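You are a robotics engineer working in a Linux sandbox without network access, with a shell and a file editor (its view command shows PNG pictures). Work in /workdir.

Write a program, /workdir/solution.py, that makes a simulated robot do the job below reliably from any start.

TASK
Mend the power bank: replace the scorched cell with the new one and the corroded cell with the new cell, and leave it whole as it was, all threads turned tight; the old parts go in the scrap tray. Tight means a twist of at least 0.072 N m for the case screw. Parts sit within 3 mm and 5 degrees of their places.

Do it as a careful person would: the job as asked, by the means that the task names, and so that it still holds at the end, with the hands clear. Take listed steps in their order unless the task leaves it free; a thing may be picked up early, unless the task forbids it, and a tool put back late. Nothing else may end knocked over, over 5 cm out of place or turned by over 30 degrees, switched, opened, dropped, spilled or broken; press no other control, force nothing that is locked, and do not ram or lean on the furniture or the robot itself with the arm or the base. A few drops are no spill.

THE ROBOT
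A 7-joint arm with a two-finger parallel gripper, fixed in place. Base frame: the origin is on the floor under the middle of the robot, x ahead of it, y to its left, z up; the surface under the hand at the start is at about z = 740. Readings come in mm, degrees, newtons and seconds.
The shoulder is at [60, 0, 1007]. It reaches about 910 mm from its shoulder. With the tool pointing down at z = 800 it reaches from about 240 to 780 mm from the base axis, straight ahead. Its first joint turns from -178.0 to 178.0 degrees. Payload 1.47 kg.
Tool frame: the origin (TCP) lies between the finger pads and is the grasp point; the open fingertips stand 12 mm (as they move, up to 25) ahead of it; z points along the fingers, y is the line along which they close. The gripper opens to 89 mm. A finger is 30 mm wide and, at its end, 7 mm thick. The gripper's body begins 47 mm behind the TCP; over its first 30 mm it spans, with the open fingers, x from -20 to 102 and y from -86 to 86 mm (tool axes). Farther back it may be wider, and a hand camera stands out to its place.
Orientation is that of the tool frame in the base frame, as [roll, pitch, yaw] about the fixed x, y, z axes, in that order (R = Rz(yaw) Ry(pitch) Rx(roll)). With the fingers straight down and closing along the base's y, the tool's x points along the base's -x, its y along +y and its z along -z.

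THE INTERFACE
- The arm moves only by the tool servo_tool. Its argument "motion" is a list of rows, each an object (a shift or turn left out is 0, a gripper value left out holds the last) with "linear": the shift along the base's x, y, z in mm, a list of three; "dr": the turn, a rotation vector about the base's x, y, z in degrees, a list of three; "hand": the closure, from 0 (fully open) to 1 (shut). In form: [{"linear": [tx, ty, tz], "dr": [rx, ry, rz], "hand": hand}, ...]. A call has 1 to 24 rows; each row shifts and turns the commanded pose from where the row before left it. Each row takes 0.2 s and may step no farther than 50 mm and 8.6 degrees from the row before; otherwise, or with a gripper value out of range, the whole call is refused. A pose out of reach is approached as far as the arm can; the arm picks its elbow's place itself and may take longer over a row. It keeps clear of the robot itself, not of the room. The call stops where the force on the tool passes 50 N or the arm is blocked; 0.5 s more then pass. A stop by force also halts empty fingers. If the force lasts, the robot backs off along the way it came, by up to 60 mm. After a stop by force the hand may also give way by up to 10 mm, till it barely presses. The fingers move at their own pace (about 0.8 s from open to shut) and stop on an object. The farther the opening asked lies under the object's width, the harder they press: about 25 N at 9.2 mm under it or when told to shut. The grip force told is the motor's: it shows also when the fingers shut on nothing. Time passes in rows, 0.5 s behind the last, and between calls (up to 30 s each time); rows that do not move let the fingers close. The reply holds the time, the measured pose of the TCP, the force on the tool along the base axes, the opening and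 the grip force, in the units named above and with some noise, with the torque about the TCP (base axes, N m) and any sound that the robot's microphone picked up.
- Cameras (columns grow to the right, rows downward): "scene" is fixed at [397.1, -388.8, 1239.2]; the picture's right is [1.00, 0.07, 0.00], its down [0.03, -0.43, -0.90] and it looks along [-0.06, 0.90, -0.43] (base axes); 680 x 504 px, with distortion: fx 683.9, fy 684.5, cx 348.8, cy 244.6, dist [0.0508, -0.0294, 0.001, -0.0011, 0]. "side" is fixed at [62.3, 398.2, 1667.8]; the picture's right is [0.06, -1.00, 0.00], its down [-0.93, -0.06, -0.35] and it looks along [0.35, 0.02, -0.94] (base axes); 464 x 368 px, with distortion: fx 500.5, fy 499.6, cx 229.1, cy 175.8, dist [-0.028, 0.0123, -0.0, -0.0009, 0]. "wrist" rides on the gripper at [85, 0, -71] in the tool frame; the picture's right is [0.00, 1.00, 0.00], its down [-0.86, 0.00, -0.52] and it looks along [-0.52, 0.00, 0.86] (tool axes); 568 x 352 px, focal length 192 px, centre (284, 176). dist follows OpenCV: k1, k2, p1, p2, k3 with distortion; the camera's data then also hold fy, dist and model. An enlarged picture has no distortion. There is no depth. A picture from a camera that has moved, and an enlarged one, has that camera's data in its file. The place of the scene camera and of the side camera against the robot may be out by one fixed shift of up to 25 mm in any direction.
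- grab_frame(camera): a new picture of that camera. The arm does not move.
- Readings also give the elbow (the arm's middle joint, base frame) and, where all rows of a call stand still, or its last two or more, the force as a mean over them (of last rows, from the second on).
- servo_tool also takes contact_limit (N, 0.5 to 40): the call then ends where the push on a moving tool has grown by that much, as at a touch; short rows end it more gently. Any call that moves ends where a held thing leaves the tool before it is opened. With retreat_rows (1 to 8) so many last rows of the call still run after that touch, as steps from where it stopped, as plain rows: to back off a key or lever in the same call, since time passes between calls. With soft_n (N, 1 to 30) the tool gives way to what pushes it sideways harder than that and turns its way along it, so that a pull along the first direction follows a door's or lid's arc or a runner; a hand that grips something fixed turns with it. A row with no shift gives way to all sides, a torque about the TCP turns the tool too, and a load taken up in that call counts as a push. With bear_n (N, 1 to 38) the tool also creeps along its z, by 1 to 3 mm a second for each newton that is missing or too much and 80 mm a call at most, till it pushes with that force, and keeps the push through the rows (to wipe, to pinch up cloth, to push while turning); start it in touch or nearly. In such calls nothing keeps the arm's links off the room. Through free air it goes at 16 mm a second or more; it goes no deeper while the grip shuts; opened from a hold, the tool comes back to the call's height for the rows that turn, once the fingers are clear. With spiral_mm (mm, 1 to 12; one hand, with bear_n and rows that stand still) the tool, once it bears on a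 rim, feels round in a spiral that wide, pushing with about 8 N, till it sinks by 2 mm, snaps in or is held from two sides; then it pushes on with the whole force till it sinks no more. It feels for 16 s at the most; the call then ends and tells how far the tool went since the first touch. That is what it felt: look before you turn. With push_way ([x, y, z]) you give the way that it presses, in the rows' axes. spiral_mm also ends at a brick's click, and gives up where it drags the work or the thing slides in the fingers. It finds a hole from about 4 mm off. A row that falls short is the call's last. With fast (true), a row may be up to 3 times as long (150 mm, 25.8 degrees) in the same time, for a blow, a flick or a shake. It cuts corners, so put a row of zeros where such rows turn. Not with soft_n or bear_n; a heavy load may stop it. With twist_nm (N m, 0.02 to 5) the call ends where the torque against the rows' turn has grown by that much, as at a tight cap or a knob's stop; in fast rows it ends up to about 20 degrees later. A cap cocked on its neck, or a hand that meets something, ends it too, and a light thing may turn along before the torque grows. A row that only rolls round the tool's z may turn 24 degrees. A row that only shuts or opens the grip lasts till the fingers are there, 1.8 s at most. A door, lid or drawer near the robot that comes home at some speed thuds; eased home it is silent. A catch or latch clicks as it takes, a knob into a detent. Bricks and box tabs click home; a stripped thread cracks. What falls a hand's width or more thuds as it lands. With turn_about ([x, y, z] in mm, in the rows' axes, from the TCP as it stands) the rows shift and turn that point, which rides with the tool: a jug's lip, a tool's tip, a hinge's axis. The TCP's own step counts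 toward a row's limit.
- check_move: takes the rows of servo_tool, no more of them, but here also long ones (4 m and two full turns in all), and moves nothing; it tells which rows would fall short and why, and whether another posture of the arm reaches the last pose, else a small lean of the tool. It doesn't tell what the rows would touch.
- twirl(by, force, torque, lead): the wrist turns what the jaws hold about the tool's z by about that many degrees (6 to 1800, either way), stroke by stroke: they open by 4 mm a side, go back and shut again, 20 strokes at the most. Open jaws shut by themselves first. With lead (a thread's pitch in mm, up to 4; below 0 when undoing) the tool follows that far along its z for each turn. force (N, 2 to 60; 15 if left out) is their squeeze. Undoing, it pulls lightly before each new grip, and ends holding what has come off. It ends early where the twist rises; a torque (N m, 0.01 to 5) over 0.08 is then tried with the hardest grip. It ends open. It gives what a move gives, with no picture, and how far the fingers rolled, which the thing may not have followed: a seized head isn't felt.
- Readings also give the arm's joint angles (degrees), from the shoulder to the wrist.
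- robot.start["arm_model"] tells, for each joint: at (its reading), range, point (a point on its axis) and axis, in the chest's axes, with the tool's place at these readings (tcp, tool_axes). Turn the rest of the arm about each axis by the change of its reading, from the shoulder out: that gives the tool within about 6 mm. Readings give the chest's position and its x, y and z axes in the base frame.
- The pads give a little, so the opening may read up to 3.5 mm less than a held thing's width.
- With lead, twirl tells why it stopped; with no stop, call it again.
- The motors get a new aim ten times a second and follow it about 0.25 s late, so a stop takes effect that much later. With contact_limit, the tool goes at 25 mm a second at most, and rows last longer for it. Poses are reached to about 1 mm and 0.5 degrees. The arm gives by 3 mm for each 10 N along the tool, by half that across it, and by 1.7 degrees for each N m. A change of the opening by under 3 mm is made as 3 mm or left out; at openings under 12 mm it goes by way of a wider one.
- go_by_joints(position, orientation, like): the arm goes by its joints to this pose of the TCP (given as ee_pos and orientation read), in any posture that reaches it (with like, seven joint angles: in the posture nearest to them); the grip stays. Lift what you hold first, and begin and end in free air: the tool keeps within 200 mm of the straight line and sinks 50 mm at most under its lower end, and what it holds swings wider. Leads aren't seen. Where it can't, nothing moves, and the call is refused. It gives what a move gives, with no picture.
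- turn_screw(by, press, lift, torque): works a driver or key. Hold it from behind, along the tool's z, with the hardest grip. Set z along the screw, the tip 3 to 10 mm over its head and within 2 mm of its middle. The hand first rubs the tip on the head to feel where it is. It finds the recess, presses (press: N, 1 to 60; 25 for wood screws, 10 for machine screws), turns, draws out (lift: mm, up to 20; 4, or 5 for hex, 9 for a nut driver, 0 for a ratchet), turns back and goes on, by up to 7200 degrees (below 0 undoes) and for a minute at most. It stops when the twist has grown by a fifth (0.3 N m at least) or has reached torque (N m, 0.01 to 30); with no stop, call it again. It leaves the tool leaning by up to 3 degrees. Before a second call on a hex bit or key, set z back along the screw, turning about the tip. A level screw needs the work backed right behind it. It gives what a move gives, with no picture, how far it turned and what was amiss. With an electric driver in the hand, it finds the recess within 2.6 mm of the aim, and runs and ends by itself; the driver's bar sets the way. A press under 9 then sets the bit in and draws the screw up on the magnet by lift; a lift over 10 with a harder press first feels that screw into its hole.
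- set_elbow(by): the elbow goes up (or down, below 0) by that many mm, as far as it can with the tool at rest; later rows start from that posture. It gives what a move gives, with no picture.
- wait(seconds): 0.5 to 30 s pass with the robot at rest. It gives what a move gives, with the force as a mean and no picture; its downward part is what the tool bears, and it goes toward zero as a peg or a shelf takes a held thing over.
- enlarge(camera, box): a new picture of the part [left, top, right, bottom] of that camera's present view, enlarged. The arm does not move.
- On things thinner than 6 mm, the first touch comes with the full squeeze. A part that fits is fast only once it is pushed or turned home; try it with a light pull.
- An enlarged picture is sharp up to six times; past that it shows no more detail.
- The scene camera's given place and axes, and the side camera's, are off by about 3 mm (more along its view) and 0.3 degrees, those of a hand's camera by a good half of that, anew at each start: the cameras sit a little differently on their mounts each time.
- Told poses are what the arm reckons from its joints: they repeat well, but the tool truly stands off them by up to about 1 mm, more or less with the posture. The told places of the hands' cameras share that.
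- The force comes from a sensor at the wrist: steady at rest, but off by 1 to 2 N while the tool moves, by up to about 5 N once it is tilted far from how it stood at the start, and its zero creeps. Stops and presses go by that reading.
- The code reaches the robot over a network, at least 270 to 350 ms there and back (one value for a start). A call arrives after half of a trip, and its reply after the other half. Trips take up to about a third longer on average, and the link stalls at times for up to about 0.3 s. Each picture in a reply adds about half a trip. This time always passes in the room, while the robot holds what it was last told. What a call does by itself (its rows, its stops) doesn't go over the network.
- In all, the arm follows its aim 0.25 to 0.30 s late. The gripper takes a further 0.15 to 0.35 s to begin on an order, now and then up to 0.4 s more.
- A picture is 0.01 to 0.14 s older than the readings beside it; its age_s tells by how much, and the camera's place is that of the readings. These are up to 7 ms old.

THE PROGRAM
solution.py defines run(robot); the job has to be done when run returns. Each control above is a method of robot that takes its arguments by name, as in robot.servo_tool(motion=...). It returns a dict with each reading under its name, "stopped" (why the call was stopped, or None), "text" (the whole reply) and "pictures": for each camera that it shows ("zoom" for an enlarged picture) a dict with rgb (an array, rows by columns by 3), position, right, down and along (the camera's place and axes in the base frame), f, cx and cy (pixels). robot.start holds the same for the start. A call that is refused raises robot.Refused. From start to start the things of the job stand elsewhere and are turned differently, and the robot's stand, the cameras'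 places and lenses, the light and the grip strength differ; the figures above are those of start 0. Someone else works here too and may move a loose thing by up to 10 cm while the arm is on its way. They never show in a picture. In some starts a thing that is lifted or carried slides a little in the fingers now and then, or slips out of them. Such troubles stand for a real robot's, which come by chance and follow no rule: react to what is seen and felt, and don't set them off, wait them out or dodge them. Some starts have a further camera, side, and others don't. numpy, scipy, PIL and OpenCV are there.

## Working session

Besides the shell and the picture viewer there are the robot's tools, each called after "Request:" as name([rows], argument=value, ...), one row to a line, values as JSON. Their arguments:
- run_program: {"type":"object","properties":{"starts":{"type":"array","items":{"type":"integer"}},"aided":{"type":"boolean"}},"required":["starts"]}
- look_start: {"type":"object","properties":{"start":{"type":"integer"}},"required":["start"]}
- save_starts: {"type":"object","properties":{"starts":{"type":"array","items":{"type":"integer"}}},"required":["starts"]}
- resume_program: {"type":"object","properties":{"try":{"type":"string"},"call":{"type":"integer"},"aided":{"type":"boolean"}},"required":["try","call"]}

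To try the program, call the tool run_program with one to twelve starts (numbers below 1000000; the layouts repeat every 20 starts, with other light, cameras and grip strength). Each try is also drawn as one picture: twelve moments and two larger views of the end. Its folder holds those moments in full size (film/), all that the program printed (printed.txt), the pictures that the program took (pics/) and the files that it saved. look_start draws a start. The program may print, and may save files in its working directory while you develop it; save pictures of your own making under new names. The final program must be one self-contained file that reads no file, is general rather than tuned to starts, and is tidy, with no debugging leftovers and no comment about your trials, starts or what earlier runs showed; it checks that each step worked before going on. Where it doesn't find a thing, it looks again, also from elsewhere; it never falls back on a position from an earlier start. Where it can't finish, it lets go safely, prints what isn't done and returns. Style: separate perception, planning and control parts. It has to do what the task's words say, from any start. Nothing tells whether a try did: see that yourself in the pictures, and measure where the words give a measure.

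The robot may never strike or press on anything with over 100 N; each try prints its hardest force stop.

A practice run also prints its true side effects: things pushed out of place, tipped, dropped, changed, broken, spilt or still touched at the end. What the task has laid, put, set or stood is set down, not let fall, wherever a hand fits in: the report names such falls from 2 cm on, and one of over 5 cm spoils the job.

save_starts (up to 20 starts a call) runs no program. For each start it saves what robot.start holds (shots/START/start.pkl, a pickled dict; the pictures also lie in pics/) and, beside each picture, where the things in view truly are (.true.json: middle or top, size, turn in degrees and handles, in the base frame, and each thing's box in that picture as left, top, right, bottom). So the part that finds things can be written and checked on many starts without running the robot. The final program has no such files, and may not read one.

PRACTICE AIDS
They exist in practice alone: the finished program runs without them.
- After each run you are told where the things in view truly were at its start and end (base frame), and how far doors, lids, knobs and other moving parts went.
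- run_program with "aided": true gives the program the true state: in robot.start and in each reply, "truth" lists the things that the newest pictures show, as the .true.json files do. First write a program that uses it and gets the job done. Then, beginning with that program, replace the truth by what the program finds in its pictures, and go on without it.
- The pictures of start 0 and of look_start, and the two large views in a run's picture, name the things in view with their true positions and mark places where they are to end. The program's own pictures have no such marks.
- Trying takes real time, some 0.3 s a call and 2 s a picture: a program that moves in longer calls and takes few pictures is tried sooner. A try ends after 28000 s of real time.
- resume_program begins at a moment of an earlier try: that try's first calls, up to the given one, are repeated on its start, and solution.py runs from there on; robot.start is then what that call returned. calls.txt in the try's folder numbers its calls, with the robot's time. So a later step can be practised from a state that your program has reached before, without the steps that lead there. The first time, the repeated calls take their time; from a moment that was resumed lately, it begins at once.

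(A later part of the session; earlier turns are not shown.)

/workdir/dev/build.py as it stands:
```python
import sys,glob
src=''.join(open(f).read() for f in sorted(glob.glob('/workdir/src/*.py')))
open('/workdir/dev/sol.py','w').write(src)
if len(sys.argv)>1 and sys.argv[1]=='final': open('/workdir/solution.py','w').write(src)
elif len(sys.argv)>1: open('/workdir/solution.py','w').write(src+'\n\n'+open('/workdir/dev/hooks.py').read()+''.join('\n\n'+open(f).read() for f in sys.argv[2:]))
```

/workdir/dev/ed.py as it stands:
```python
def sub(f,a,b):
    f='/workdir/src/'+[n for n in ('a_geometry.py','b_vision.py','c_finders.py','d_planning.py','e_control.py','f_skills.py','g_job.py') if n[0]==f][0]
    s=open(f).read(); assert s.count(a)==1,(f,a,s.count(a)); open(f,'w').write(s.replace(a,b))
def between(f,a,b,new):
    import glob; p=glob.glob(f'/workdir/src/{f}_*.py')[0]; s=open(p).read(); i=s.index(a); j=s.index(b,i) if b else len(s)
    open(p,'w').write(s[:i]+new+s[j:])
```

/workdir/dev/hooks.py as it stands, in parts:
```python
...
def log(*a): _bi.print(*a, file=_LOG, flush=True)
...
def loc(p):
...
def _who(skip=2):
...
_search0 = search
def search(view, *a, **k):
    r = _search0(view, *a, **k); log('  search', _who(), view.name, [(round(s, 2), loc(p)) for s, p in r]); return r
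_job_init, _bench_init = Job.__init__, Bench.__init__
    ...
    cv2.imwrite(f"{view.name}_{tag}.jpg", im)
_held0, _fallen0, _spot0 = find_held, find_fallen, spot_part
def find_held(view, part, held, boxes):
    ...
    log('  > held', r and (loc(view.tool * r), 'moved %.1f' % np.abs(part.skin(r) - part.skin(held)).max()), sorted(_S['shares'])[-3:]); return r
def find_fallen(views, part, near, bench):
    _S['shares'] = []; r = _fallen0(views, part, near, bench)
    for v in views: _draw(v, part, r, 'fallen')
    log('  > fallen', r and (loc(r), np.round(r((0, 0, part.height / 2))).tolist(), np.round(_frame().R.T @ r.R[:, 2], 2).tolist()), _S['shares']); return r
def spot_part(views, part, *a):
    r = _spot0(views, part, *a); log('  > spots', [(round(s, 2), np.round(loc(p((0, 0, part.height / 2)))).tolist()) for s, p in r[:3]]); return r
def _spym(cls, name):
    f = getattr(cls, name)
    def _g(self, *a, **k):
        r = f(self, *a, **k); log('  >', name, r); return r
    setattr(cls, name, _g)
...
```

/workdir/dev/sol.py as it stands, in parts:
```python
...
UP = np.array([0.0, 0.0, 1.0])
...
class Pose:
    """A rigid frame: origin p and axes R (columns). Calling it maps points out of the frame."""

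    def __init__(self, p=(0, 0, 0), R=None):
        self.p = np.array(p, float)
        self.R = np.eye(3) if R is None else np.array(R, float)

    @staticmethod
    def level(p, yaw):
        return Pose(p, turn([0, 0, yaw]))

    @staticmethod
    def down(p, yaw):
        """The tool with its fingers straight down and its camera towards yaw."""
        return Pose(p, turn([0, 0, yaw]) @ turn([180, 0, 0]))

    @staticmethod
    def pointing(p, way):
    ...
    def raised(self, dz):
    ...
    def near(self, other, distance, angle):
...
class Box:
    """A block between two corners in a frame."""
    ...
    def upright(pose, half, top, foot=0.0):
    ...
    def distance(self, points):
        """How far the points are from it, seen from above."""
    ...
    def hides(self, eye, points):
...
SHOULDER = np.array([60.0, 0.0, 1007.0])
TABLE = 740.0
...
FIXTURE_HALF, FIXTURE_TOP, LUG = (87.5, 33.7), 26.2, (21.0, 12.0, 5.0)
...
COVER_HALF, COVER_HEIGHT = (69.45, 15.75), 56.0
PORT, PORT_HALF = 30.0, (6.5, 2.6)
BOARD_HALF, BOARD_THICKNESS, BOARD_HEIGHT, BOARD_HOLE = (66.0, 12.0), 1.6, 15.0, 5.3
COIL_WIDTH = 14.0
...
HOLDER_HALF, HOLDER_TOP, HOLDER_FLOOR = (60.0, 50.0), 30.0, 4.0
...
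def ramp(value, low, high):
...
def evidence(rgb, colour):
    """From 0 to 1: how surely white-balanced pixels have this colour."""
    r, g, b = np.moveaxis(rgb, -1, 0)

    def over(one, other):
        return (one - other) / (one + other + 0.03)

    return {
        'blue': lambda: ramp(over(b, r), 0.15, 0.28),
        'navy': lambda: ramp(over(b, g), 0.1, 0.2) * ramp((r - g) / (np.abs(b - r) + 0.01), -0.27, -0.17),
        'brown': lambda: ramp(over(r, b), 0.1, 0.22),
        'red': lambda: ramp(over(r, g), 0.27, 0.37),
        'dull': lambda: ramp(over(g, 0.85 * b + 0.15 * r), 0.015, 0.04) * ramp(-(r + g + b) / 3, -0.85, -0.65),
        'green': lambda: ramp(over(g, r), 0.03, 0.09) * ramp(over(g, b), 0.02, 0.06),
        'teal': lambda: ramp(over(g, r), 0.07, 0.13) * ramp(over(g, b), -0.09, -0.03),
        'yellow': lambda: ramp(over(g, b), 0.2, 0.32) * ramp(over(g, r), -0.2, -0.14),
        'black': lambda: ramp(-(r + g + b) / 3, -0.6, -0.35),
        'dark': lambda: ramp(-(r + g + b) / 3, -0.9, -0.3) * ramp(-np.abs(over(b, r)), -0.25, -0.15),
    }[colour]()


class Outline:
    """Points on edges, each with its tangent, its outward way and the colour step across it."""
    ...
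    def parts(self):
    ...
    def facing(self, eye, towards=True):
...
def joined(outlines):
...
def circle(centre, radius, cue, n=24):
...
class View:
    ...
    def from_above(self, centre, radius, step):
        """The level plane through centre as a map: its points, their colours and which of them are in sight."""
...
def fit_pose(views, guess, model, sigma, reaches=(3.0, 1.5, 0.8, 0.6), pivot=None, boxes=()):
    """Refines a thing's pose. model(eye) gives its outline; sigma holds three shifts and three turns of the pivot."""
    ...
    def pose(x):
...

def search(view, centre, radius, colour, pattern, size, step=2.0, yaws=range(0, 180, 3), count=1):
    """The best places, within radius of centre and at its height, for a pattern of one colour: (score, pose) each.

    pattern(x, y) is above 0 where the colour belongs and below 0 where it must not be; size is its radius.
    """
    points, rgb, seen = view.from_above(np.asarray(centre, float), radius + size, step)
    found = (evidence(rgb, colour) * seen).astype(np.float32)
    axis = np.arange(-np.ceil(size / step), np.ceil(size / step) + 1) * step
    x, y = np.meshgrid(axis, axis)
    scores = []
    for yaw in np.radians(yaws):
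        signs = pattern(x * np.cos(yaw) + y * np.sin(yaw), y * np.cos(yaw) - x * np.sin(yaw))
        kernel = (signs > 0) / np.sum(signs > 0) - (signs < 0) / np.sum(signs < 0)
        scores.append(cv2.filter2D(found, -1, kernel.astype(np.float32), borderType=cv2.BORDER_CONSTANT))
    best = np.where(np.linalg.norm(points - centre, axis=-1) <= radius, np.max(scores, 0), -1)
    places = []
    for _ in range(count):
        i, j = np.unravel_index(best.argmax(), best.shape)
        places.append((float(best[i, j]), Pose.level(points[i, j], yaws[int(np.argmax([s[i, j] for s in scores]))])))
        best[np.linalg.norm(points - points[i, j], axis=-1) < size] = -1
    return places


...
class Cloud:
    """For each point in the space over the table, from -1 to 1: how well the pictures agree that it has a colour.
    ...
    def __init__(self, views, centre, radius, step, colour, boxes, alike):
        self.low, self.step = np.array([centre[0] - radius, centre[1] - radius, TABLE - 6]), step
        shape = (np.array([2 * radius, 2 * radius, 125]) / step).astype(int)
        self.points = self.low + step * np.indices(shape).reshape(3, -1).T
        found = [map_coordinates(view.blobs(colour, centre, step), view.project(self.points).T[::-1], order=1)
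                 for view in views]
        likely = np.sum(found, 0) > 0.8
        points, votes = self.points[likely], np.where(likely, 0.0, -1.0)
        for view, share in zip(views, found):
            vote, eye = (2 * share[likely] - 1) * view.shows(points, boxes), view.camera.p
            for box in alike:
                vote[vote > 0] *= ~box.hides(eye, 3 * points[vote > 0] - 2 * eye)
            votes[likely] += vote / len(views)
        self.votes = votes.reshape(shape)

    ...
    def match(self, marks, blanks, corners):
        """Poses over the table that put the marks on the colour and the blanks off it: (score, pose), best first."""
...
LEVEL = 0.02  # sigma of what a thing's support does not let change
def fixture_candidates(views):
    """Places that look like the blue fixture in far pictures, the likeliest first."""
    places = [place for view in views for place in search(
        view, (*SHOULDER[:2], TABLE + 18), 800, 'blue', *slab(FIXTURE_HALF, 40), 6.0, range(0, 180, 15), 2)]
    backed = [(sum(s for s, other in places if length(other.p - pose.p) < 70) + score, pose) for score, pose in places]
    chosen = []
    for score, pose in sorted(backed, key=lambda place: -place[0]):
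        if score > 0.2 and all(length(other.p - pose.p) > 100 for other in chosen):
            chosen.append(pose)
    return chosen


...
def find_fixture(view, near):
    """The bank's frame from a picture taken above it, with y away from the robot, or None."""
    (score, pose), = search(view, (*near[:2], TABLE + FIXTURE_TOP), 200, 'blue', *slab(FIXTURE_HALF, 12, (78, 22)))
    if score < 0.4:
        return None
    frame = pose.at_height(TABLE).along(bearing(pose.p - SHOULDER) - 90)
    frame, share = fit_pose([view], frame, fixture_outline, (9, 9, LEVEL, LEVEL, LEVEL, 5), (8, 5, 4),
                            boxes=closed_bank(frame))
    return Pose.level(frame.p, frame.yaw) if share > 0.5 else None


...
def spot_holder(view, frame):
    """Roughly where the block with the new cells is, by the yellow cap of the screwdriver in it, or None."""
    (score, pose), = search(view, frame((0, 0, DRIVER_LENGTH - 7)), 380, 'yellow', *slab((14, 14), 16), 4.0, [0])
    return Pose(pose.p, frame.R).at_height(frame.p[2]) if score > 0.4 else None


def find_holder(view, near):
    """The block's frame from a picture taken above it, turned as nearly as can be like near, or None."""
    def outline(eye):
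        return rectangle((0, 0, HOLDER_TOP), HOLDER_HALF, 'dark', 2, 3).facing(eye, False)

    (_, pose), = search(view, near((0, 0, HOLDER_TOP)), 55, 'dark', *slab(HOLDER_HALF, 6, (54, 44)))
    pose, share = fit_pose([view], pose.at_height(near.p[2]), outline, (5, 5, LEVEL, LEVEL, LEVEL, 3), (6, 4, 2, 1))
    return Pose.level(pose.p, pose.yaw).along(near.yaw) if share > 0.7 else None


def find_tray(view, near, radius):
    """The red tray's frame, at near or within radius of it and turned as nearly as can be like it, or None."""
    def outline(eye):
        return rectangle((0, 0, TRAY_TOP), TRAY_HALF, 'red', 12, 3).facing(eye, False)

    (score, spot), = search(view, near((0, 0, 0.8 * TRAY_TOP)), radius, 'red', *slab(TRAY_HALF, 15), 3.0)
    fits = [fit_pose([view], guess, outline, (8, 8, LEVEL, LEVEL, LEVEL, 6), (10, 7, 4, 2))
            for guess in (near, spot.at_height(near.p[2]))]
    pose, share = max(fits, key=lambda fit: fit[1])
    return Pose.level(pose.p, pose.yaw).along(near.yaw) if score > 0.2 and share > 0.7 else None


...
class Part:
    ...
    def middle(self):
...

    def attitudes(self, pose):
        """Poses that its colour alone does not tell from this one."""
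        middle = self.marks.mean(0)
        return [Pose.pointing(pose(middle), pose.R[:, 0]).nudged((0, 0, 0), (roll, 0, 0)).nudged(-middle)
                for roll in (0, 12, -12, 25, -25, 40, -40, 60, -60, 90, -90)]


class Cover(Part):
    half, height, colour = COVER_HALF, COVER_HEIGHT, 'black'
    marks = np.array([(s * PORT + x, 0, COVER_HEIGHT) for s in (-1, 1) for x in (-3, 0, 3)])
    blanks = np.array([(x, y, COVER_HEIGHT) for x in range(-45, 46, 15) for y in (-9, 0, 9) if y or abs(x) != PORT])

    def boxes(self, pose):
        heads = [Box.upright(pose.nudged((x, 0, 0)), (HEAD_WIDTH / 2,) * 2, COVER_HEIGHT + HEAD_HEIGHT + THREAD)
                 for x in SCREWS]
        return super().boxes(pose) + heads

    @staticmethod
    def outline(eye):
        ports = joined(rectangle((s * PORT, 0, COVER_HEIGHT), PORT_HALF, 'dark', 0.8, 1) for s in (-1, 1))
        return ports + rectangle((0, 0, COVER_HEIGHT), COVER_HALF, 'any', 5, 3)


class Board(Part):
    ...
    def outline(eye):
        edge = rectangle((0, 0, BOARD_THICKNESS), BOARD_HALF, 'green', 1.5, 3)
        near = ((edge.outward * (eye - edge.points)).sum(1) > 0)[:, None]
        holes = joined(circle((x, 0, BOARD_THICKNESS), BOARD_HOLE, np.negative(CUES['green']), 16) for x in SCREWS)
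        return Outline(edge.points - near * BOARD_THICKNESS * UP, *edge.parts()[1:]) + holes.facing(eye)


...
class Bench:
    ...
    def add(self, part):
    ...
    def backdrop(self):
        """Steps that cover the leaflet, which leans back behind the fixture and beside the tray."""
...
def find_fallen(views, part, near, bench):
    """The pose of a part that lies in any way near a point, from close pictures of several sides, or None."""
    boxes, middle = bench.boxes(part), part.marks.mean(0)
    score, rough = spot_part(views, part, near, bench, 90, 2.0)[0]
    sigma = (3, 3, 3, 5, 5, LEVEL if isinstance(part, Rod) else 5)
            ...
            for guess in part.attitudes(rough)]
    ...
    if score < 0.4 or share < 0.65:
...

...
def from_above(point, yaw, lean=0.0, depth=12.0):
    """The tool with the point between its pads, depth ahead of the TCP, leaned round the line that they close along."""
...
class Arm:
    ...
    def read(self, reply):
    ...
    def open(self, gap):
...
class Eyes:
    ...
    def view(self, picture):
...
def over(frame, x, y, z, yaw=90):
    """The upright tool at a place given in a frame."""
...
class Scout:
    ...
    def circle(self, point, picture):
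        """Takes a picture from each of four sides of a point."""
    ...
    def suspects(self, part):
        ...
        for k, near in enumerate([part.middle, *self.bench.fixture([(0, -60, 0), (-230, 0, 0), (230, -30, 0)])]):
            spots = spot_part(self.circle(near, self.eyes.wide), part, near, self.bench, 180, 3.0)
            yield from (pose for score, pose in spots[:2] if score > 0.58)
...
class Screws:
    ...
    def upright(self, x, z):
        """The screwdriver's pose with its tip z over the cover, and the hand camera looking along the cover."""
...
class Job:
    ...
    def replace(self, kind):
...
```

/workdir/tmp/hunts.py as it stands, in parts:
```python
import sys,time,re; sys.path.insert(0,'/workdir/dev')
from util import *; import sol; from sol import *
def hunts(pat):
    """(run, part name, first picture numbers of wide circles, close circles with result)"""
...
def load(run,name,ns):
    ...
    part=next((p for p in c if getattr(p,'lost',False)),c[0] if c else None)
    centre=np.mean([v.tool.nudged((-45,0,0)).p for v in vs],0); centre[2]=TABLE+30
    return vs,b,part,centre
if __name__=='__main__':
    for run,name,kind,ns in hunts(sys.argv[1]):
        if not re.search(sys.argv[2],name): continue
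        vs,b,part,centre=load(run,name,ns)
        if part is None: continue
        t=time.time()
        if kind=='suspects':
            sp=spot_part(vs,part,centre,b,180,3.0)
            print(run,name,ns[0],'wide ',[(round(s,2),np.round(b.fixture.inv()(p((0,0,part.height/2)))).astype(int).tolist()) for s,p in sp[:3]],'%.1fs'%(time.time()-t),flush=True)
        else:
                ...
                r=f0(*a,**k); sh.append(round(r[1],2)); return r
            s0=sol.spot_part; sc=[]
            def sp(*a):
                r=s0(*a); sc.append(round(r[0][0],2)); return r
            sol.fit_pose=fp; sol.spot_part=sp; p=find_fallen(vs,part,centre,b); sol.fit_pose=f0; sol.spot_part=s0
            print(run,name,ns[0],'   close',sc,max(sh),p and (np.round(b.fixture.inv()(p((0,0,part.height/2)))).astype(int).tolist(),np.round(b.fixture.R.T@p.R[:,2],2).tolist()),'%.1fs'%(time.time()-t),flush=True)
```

View /workdir/tmp/a.png

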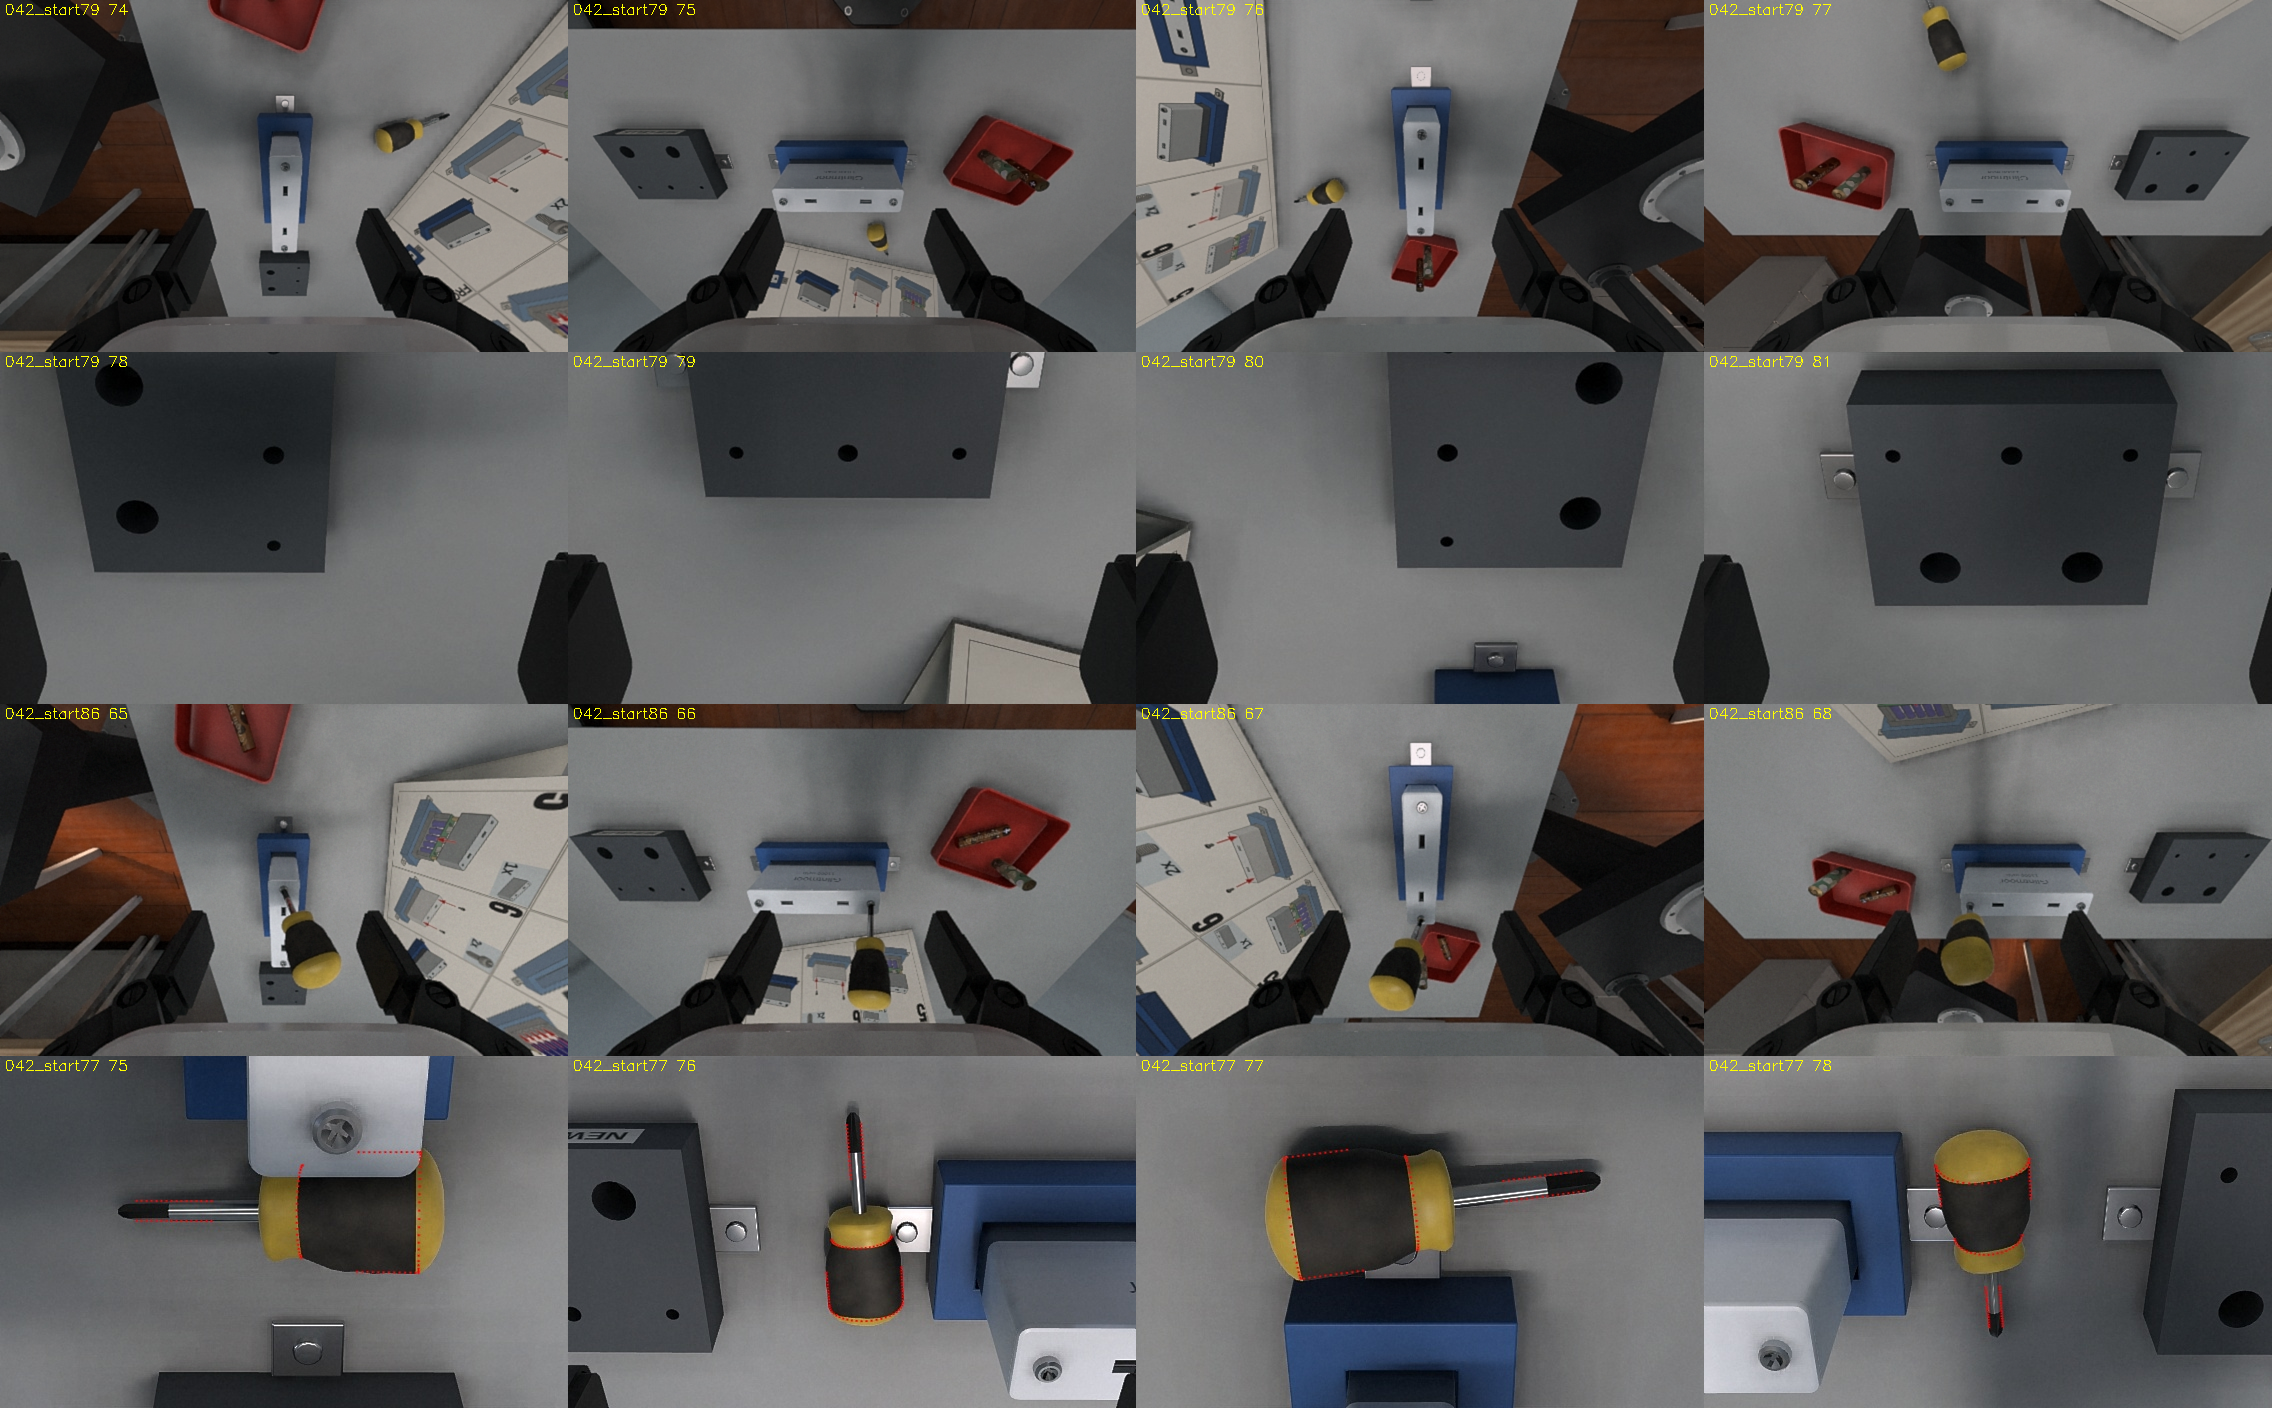

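```bash
cd /workdir && cat > tmp/e5.py <<'EOF'
import sys; sys.path.insert(0,'/workdir/dev')
from ed import *
sub('b',"""        'dull': lambda: ramp(over(g, 0.85 * b + 0.15 * r), 0.015, 0.04) * ramp(-(r + g + b) / 3, -0.85, -0.65),
""","""        'dull': lambda: np.maximum(ramp(over(g, 0.85 * b + 0.15 * r), 0.015, 0.04) * ramp(-light, -0.85, -0.65),
                                   ramp(over(g, (r + b) / 2), 0.015, 0.035)),
""")
sub('b',"""    r, g, b = np.moveaxis(rgb, -1, 0)
""","""    (r, g, b), light = np.moveaxis(rgb, -1, 0), rgb.mean(-1)
""")
sub('b',"ramp(-(r + g + b) / 3, -0.6, -0.35)","ramp(-light, -0.6, -0.35)")
sub('b',"ramp(-(r + g + b) / 3, -0.9, -0.3)","ramp(-light, -0.9, -0.3)")
sub('b',"def search(view, centre,","def search(views, centre,")
sub('b',"""    points, rgb, seen = view.from_above(np.asarray(centre, float), radius + size, step)
    found = (evidence(rgb, colour) * seen).astype(np.float32)
""","""    maps = [view.from_above(np.asarray(centre, float), radius + size, step) for view in views]
    points = maps[0][0]
    found = np.mean([evidence(rgb, colour) * seen for _, rgb, seen in maps], 0).astype(np.float32)
""")
sub('b',"np.array([2 * radius, 2 * radius, 125])","np.array([2 * radius, 2 * radius, max(125, centre[2] + 60 - TABLE)])")
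sub('c',"""        view, (*SHOULDER[:2]""","""        [view], (*SHOULDER[:2]""")
sub('c',"search(view, (*near[:2], TABLE + FIXTURE_TOP)","search([view], (*near[:2], TABLE + FIXTURE_TOP)")
sub('c',"search(view, frame((0, 0, DRIVER","search([view], frame((0, 0, DRIVER")
sub('c',"search(view, near((0, 0, HOLDER_TOP","search([view], near((0, 0, HOLDER_TOP")
sub('c',"search(view, near((0, 0, 0.8","search([view], near((0, 0, 0.8")
sub('c',"""    blanks = np.array([(x, y, COVER_HEIGHT) for x in range(-45, 46, 15) for y in (-9, 0, 9) if y or abs(x) != PORT])
""","")
sub('c',"""    @staticmethod
    def outline(eye):
        ports = joined(""","""    def spots(self, views, near, bench, radius, step):
        \"\"\"It is as grey as the table, so it is only known standing, by the two ports in its top.\"\"\"
        def pattern(x, y):
            beyond = np.maximum(np.abs(np.abs(x) - PORT) - PORT_HALF[0], np.abs(y) - PORT_HALF[1])
            return 1.0 * (beyond < -0.5) - ((beyond > 3) & (np.abs(x) < 50) & (np.abs(y) < 12))

        top = (*near[:2], bench.fixture.p[2] + COVER_HEIGHT)
        places = search(views, top, radius, 'black', pattern, 52, step / 2, count=2)
        return [(score, pose.raised(-COVER_HEIGHT)) for score, pose in places]

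    @staticmethod
    def outline(eye):
        ports = joined(""")
between('c',"def spot_part(","def find_fallen(","")
sub('c',"spot_part(views, part, near, bench, 90, 2.0)[0]","part.spots(views, near, bench, 90, 2.0)[0]")
sub('f',"spot_part(self.circle(near, self.eyes.wide), part, near, self.bench, 180, 3.0)","part.spots(self.circle(near, self.eyes.wide), near, self.bench, 180, 3.0)")
sub('c',"""    def attitudes(self, pose):
        \"\"\"Poses that its colour""","""    def spots(self, views, near, bench, radius, step):
        \"\"\"Where it seems to be by its colour, in pictures from several sides: (score, pose), the likeliest first.\"\"\"
        def borne(pose):
            skin = self.skin(pose, 10)
            return skin[:, 2].min() < TABLE + 12 or min(box.distance(skin).min() for box in boxes) < 8

        boxes = bench.boxes(self)
        alike = [box for other in bench.parts if other is not self and self.colour in (other.colour, 'dull')
                 for box in other.boxes(other.pose)]
        cloud = Cloud(views, near, radius, step, self.colour, boxes + bench.backdrop(), alike)
        spots = cloud.match(self.marks, self.blanks, self.skin(Pose()))
        return sorted(((score - 0.3 * (not borne(pose)), pose) for score, pose in spots), key=lambda spot: -spot[0])

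    def attitudes(self, pose):
        \"\"\"Poses that its colour""")
sub('c',"""        return Outline(edge.points - near * BOARD_THICKNESS * UP, *edge.parts()[1:]) + holes.facing(eye)
""","""        outline = Outline(edge.points - near * BOARD_THICKNESS * UP, *edge.parts()[1:]) + holes.facing(eye)
        for x, half in ((-PORT, (7.5, 3.5)), (0, (COIL_WIDTH / 2,) * 2), (PORT, (7.5, 3.5))):
            outline = outline[~Box.upright(Pose((x, 0, 0)), half, BOARD_HEIGHT).hides(eye, outline.points)]
        return outline
""")
EOF
python3 tmp/e5.py && sed -i 's/^_held0, _fallen0, _spot0 = find_held, find_fallen, spot_part/_held0, _fallen0 = find_held, find_fallen/' dev/hooks.py && python3 - <<'EOF'
s=open('/workdir/dev/hooks.py').read()
i=s.index('def spot_part'); j=s.index('def _spym')
s=s[:i]+'''def _spyspots(cls):
    f = cls.spots
    def _g(part, *a):
        r = f(part, *a); log('  > spots', [(round(s, 2), np.round(loc(p((0, 0, part.height / 2)))).tolist()) for s, p in r[:3]]); return r
    cls.spots = _g
_spyspots(Part); _spyspots(Cover)
'''+s[j:]
s=s.replace("def search(view, *a, **k):\n    r = _search0(view, *a, **k); log('  search', _who(), view.name,","def search(views, *a, **k):\n    r = _search0(views, *a, **k); log('  search', _who(), views[0].name,")
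open('/workdir/dev/hooks.py','w').write(s)
s=open('/workdir/tmp/hunts.py').read()
s=s.replace("spot_part(vs,part,centre,b,180,3.0)","part.spots(vs,centre,b,180,3.0)").replace("s0=sol.spot_part; sc=[]","s0=part.spots; sc=[]").replace("sol.spot_part=sp;","part.spots=sp;").replace("; sol.spot_part=s0","")
s=s.replace("centre[2]=TABLE+30","centre[2]=max(TABLE+30,part.middle[2] if part and kind=='suspects' else 0)")
s=s.replace("        if part is None: continue\n","        if part is None: continue\n        key=(run,name,kind,tuple(np.round(centre[:2]/25)))\n        if key in seen: continue\n        seen.add(key)\n").replace("if __name__=='__main__':\n","if __name__=='__main__':\n    seen=set()\n")
open('/workdir/tmp/hunts.py','w').write(s)
EOF
python3 dev/build.py; (timeout 550 python3 tmp/hunts.py '04*' 'scorched|corroded|cover' > tmp/hunts_new0.txt 2>&1 & timeout 550 python3 tmp/hunts.py '03[0-9]*' 'scorched|corroded|cover' > tmp/hunts_new1.txt 2>&1; wait); cat tmp/hunts_new1.txt tmp/hunts_new0.txt | sed 's/_start/ /; s/ cell//; s/, /,/g'
```

```text
035 50 scorched 12 wide  [(0.75,[-253,148,14])] 1.9s
035 50 scorched 16    close [0.98] 0.87 ([-255,146,12],[-0.51,-0.86,-0.01]) 2.6s
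038 60 scorched 29 wide  [(0.95,[-133,-7,9]),(0.29,[-135,-171,37])] 5.6s
038 60 scorched 33    close [0.99] 0.89 ([-134,-5,8],[-0.76,0.65,0.01]) 2.4s
038 60 scorched 38 wide  [(0.95,[-116,-49,10]),(0.25,[-107,-163,33]),(0.22,[-177,-111,89])] 3.9s
038 60 scorched 42    close [0.95] 0.94 ([-115,-50,8],[0.5,-0.86,-0.01]) 2.9s
038 60 scorched 47 wide  [(0.92,[-116,-49,9]),(0.28,[-129,-136,66]),(0.26,[-156,-125,88])] 5.9s
038 60 scorched 51    close [0.96] 0.93 ([-115,-49,8],[0.5,-0.86,-0.01]) 2.3s
038 60 scorched 69    close [0.95] 0.95 ([-115,-50,8],[0.5,-0.86,-0.0]) 3.9s
038 60 corroded 109 wide  [(0.88,[-64,-69,7]),(0.34,[-158,-108,113])] 9.7s
038 60 corroded 113    close [0.9] 0.98 ([-65,-67,8],[0.0,1.0,0.01]) 2.2s
038 60 corroded 118 wide  [(0.87,[-64,-65,7])] 7.6s
038 60 corroded 149    close [0.9] 0.98 ([-65,-67,8],[0.0,1.0,0.0]) 2.3s
038 61 scorched 21 wide  [(0.86,[-21,-47,27]),(0.45,[-1,-253,45]),(0.39,[-52,-257,35])] 8.0s
038 61 scorched 25    close [0.95] 0.96 ([-20,-48,26],[0.01,0.79,0.61]) 2.6s
038 61 scorched 37 wide  [(0.92,[-313,-81,10]),(0.42,[-222,-160,31]),(-0.02,[-319,-139,91])] 4.0s
038 61 scorched 41    close [0.98] 0.91 ([-313,-83,8],[0.54,0.84,-0.0]) 2.6s
038 61 corroded 82 wide  [(0.82,[22,-68,7]),(0.5,[9,-265,36]),(0.36,[-20,-265,26])] 12.0s
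038 61 corroded 86    close [0.91] 0.99 ([22,-68,9],[-0.01,1.0,0.0]) 2.4s
038 63 scorched 21 wide  [(0.54,[-179,-6,36]),(0.43,[-140,-165,35]),(0.4,[-199,-180,17])] 4.6s
038 63 scorched 25    close [0.04] 0.39 None 1.9s
038 63 scorched 29    close [0.89] 0.93 ([-179,-7,33],[0.0,0.0,1.0]) 2.3s
038 63 corroded 54 wide  [(0.74,[-93,-44,12]),(0.32,[-164,-168,33]),(0.11,[-83,-201,50])] 4.3s
038 63 corroded 58    close [0.81] 0.89 ([-90,-45,9],[0.91,-0.41,0.01]) 2.1s
038 63 corroded 63 wide  [(0.79,[-92,-45,13]),(0.3,[-38,-217,32]),(0.1,[-40,-228,60])] 5.7s
038 65 scorched 30 wide  [(0.59,[-60,-66,7]),(0.37,[-34,-214,37]),(0.36,[-155,-182,25])] 8.9s
038 65 scorched 34    close [0.8] 0.97 ([-59,-66,9],[0.01,-1.0,-0.0]) 2.3s
038 65 scorched 39 wide  [(0.66,[-60,-67,9]),(0.42,[5,-249,45]),(0.27,[22,-162,32])] 11.3s
038 65 corroded 110 wide  [(0.94,[-130,-28,32]),(0.52,[-185,-164,31]),(0.51,[-132,-165,13])] 6.7s
038 65 corroded 114    close [0.97] 0.97 ([-130,-28,33],[0.0,0.0,1.0]) 3.5s
038 66 scorched 30 wide  [(0.69,[-177,-33,44]),(0.44,[-170,-194,5]),(0.44,[-142,-209,32])] 11.3s
038 66 scorched 34    close [0.96] 0.96 ([-176,-33,35],[0.0,-0.0,-1.0]) 2.3s
038 66 corroded 72 wide  [(0.4,[5,-227,34]),(0.38,[-63,-271,32]),(0.35,[-39,-149,39])] 9.2s
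038 66 corroded 76    close [0.06] 0.51 None 1.3s
038 66 corroded 80 wide  [(0.37,[17,-262,34]),(0.11,[29,-237,47]),(0.09,[24,-133,80])] 10.8s
038 66 corroded 84 wide  [(0.62,[-168,-164,19]),(0.44,[-312,-162,31]),(0.13,[-300,-155,75])] 7.3s
038 66 corroded 88 wide  [(0.25,[271,-127,96]),(0.22,[283,-204,33]),(0.22,[255,-243,44])] 14.0s
038 67 scorched 30 wide  [(0.82,[-25,-71,10]),(0.42,[-146,-186,24]),(0.39,[-25,-249,42])] 17.1s
038 67 scorched 34    close [0.91] 0.96 ([-25,-69,9],[0.0,1.0,0.0]) 3.3s
038 67 scorched 41 wide  [(0.94,[4,-93,9]),(0.48,[-151,-189,30]),(0.44,[-15,-304,33])] 17.2s
038 67 scorched 45    close [0.98] 0.92 ([4,-93,8],[0.59,0.8,0.01]) 4.4s
038 67 corroded 68 wide  [(0.39,[-20,-171,30]),(0.38,[1,-167,6]),(0.2,[14,-174,71])] 22.0s
038 67 corroded 72    close [0.33] 0.97 None 2.8s
038 67 corroded 76    close [-0.19] 0.51 None 3.6s
038 67 corroded 80    close [-0.82] 0.27 None 1.6s
038 67 corroded 84 wide  [(0.43,[18,-265,43]),(0.33,[-137,-171,39]),(0.18,[-12,-267,51])] 15.5s
038 67 corroded 88    close [-0.15] 0.41 None 1.5s
038 67 corroded 92 wide  [(0.51,[-284,-167,6]),(0.48,[-166,-162,31]),(0.45,[-306,-162,36])] 8.7s
038 67 corroded 96    close [-0.14] 0.26 None 0.9s
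038 67 corroded 100 wide  [(0.23,[282,-206,29]),(0.21,[248,-256,42]),(0.02,[244,-143,55])] 4.6s
038 70 scorched 21 wide  [(0.54,[-146,-3,37]),(0.35,[-182,-104,80]),(-0.03,[-363,-18,106])] 1.7s
038 70 scorched 25    close [0.03] 0.42 None 0.9s
038 70 scorched 29    close [0.9] 0.99 ([-146,-3,33],[-0.0,-0.0,1.0]) 1.4s
038 70 corroded 107 wide  [(0.77,[-257,117,39])] 1.6s
038 70 corroded 111    close [0.81] 0.96 ([-258,118,36],[0.0,-0.0,1.0]) 1.4s
038 71 scorched 30 wide  [(0.47,[-8,-230,26]),(0.47,[8,-164,30]),(0.4,[10,-194,5])] 2.6s
038 71 scorched 34    close [0.32] 1.0 None 1.2s
038 71 corroded 104 wide  [(0.62,[-116,13,13]),(0.31,[-101,-163,8]),(0.26,[-111,-156,40])] 2.3s
038 71 corroded 108    close [0.65] 0.62 None 1.8s
038 71 corroded 113 wide  [(0.68,[-116,14,14]),(0.43,[-44,-161,35])] 2.1s
042 73 scorched 21 wide  [(0.76,[-169,-25,34]),(0.53,[-159,-167,30]),(0.48,[-405,-56,88])] 9.7s
042 73 scorched 25    close [0.94] 0.99 ([-169,-26,33],[-0.0,-0.0,1.0]) 3.6s
042 74 corroded 92 wide  [(0.86,[-56,-83,7]),(0.47,[-52,-171,31]),(0.41,[-68,-171,6])] 8.3s
042 74 corroded 96    close [0.32] 0.63 None 2.4s
042 74 corroded 100    close [0.19] 0.67 None 2.5s
042 74 corroded 108 wide  [(0.89,[-56,-80,8]),(0.49,[26,-136,74])] 11.7s
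042 74 corroded 112    close [0.95] 0.96 ([-55,-82,9],[0.23,0.97,-0.0]) 3.0s
042 74 cover 131 wide  [(0.28,[73,-130,28]),(0.26,[-135,-119,28])] 1.0s
042 74 cover 135    close [0.26] 0.33 None 1.9s
042 74 cover 139 wide  [(0.31,[-134,-132,28]),(0.28,[131,-7,28])] 1.4s
042 74 cover 143    close [0.31] 0.24 None 2.8s
042 74 cover 147    close [0.3] 0.28 None 2.7s
042 74 cover 151 wide  [(0.28,[-178,-128,28]),(0.27,[-217,-64,28])] 1.0s
042 74 cover 155    close [0.31] 0.15 None 2.1s
042 74 cover 159    close [0.33] 0.19 None 3.3s
042 74 cover 163 wide  [(0.45,[228,140,28]),(0.29,[93,18,28])] 1.4s
042 74 cover 167    close [0.24] 0.23 None 2.6s
042 74 cover 171    close [0.41] 0.23 None 1.8s
042 75 scorched 29 wide  [(0.68,[-192,66,42]),(0.15,[-270,-83,83])] 3.0s
042 75 scorched 33    close [0.97] 0.97 ([-192,66,33],[0.0,0.0,1.0]) 2.2s
042 76 scorched 21 wide  [(0.41,[-35,-166,32]),(0.07,[-20,-160,75]),(0.03,[-19,-137,51])] 9.1s
042 76 scorched 25    close [0.29] 0.92 None 2.9s
042 76 corroded 41 wide  [(0.49,[17,-159,43]),(0.47,[5,-164,10]),(0.39,[90,-162,31])] 5.9s
042 76 corroded 45    close [-0.07] 0.29 None 1.9s
042 76 corroded 49    close [0.33] 0.98 None 1.9s
042 76 cover 70 wide  [(0.3,[-125,-118,28]),(0.29,[134,-126,28])] 1.0s
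042 76 cover 74    close [0.26] 0.21 None 1.9s
042 76 cover 78    close [0.26] 0.13 None 2.0s
042 76 cover 82    close [0.25] 0.17 None 2.0s
042 76 cover 90    close [0.31] 0.14 None 2.0s
042 76 cover 94    close [0.31] 0.21 None 2.2s
042 76 cover 98 wide  [(0.34,[-175,-114,28]),(0.34,[-128,-25,28])] 1.2s
042 76 cover 102    close [0.31] 0.44 None 2.9s
042 76 cover 106    close [0.25] 0.16 None 2.5s
042 76 cover 110 wide  [(0.42,[183,136,28]),(0.35,[234,115,28])] 1.4s
042 76 cover 114    close [0.29] 0.17 None 2.7s
042 76 cover 118    close [0.25] 0.3 None 2.4s
042 77 scorched 21 wide  [(0.84,[-119,-44,9]),(0.2,[-207,-119,97]),(-0.12,[-101,-175,59])] 4.8s
042 77 scorched 25    close [0.96] 0.95 ([-120,-45,9],[-0.99,-0.13,-0.01]) 3.5s
042 79 scorched 21 wide  [(0.58,[-3,-162,30]),(0.5,[15,-169,7]),(0.45,[32,-164,31])] 7.8s
042 79 scorched 25    close [-0.22] 0.1 None 1.8s
042 79 scorched 29    close [0.3] 0.96 None 3.0s
042 81 corroded 48 wide  [(0.56,[90,-162,31]),(0.33,[60,-164,17]),(0.05,[92,-156,68])] 11.6s
042 81 corroded 52    close [0.35] 0.97 None 3.3s
042 81 cover 90 wide  [(0.41,[-21,-59,28]),(0.37,[39,-58,28])] 1.0s
042 81 cover 94    close [0.26] 0.5 None 2.2s
042 81 cover 98    close [0.4] 0.25 None 2.3s
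042 81 cover 102 wide  [(0.43,[-19,-59,28]),(0.36,[39,-58,28])] 1.5s
042 81 cover 106 wide  [(0.37,[-197,29,28]),(0.32,[-170,-15,28])] 1.4s
042 81 cover 110    close [0.32] 0.25 None 2.6s
042 81 cover 114    close [0.27] 0.27 None 2.2s
042 81 cover 118 wide  [(0.32,[94,-19,28]),(0.25,[145,-40,28])] 1.5s
042 81 cover 122    close [0.51] 0.56 None 2.9s
042 86 scorched 21 wide  [(0.83,[-211,-46,11]),(0.33,[-132,-208,40]),(0.21,[-168,-187,8])] 11.1s
042 86 scorched 25    close [0.99] 0.9 ([-211,-46,11],[-0.96,-0.29,-0.01]) 2.7s
042 86 corroded 35 wide  [(0.45,[76,-161,32]),(0.39,[51,-167,9]),(0.33,[22,0,49])] 14.1s
042 86 corroded 39    close [0.36] 0.96 None 4.2s
042 90 corroded 50 wide  [(0.88,[-140,23,7])] 15.0s
042 90 corroded 54    close [0.16] 0.56 None 5.2s
042 90 corroded 58 wide  [(0.52,[-141,21,8]),(0.05,[32,-244,70]),(-0.03,[26,-280,78])] 16.4s
042 90 corroded 62 wide  [(0.88,[-141,24,7])] 12.6s
042 90 corroded 66 wide  [(0.26,[275,-162,13]),(0.21,[263,-148,38]),(0.16,[298,-155,33])] 18.6s
042 90 cover 93 wide  [(0.39,[-87,-68,28]),(0.33,[-28,-68,28])] 1.3s
042 90 cover 97    close [0.25] 0.34 None 2.5s
042 90 cover 101 wide  [(0.34,[-89,-68,28]),(0.27,[92,6,28])] 1.4s
042 90 cover 105 wide  [(0.27,[-94,-17,28]),(0.25,[-359,-125,28])] 1.3s
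042 90 cover 109    close [0.29] 0.32 None 2.8s
042 90 cover 113    close [0.29] 0.3 None 2.5s
042 90 cover 117 wide  [(0.31,[67,-31,28]),(0.28,[92,17,28])] 1.4s
042 91 scorched 21 wide  [(0.86,[-25,-50,26]),(0.5,[-1,-166,30]),(0.46,[0,-187,7])] 6.8s
042 91 scorched 25    close [0.96] 0.96 ([-24,-51,24],[-0.05,0.83,0.56]) 3.1s
```

```bash
cd /workdir && cat > tmp/e5.py <<'EOF'
import sys; sys.path.insert(0,'/workdir/dev')
from ed import *
sub('c',"""        places = search(views, top, radius, 'black', pattern, 52, step / 2, count=2)
        return [(score, pose.raised(-COVER_HEIGHT)) for score, pose in places]
""","""        fits = [fit_pose(views, pose.raised(-COVER_HEIGHT), self.outline, (3, 3, LEVEL, LEVEL, LEVEL, 3), self.reaches)
                for _, pose in search(views, top, radius, 'black', pattern, 52, step / 2, count=6)]
        return sorted(((share, pose) for pose, share in fits), key=lambda spot: -spot[0])
""")
EOF
python3 tmp/e5.py; python3 dev/build.py; timeout 550 python3 tmp/hunts.py '0[34]*' 'cover' 2>&1 | grep wide| sed 's/_start/ /; s/ cell//; s/, /,/g'
```

```text
042 74 cover 131 wide  [(0.19,[-26,22,28]),(0.16,[153,-30,28]),(0.1,[100,-1,28])] 1.1s
042 74 cover 139 wide  [(0.18,[36,-3,28]),(0.13,[-162,-86,28]),(0.09,[-135,-132,28])] 1.0s
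042 74 cover 151 wide  [(0.14,[-217,-65,28]),(0.12,[-146,-55,28]),(0.11,[-178,-130,28])] 1.1s
042 74 cover 163 wide  [(0.12,[228,139,28]),(0.11,[238,3,28]),(0.09,[280,130,28])] 1.0s
042 76 cover 70 wide  [(0.15,[67,-27,28]),(0.14,[3,-137,28]),(0.12,[-94,-3,28])] 1.1s
042 76 cover 98 wide  [(0.16,[-178,-57,28]),(0.13,[-128,-25,28]),(0.1,[-357,-124,28])] 1.1s
042 76 cover 110 wide  [(0.14,[182,136,28]),(0.11,[238,3,28]),(0.1,[67,-27,28])] 1.0s
042 81 cover 90 wide  [(0.85,[-20,-59,28]),(0.48,[39,-57,28]),(0.18,[95,-5,28])] 1.1s
042 81 cover 102 wide  [(0.93,[-20,-59,28]),(0.52,[40,-57,28]),(0.19,[-81,26,28])] 1.1s
042 81 cover 106 wide  [(0.15,[-249,8,28]),(0.15,[-138,43,28]),(0.15,[-251,66,28])] 1.1s
042 81 cover 118 wide  [(0.16,[146,-39,28]),(0.16,[240,3,28]),(0.14,[95,-20,28])] 1.1s
042 90 cover 93 wide  [(0.94,[-88,-67,28]),(0.54,[-29,-67,28]),(0.19,[-167,-140,28])] 1.0s
042 90 cover 101 wide  [(0.94,[-89,-68,28]),(0.55,[-28,-67,28]),(0.23,[-92,-4,28])] 1.0s
042 90 cover 105 wide  [(0.21,[-280,116,28]),(0.16,[-95,-17,28]),(0.16,[-227,-124,28])] 1.0s
042 90 cover 117 wide  [(0.17,[297,-163,28]),(0.16,[240,4,28]),(0.15,[93,18,28])] 1.0s
```

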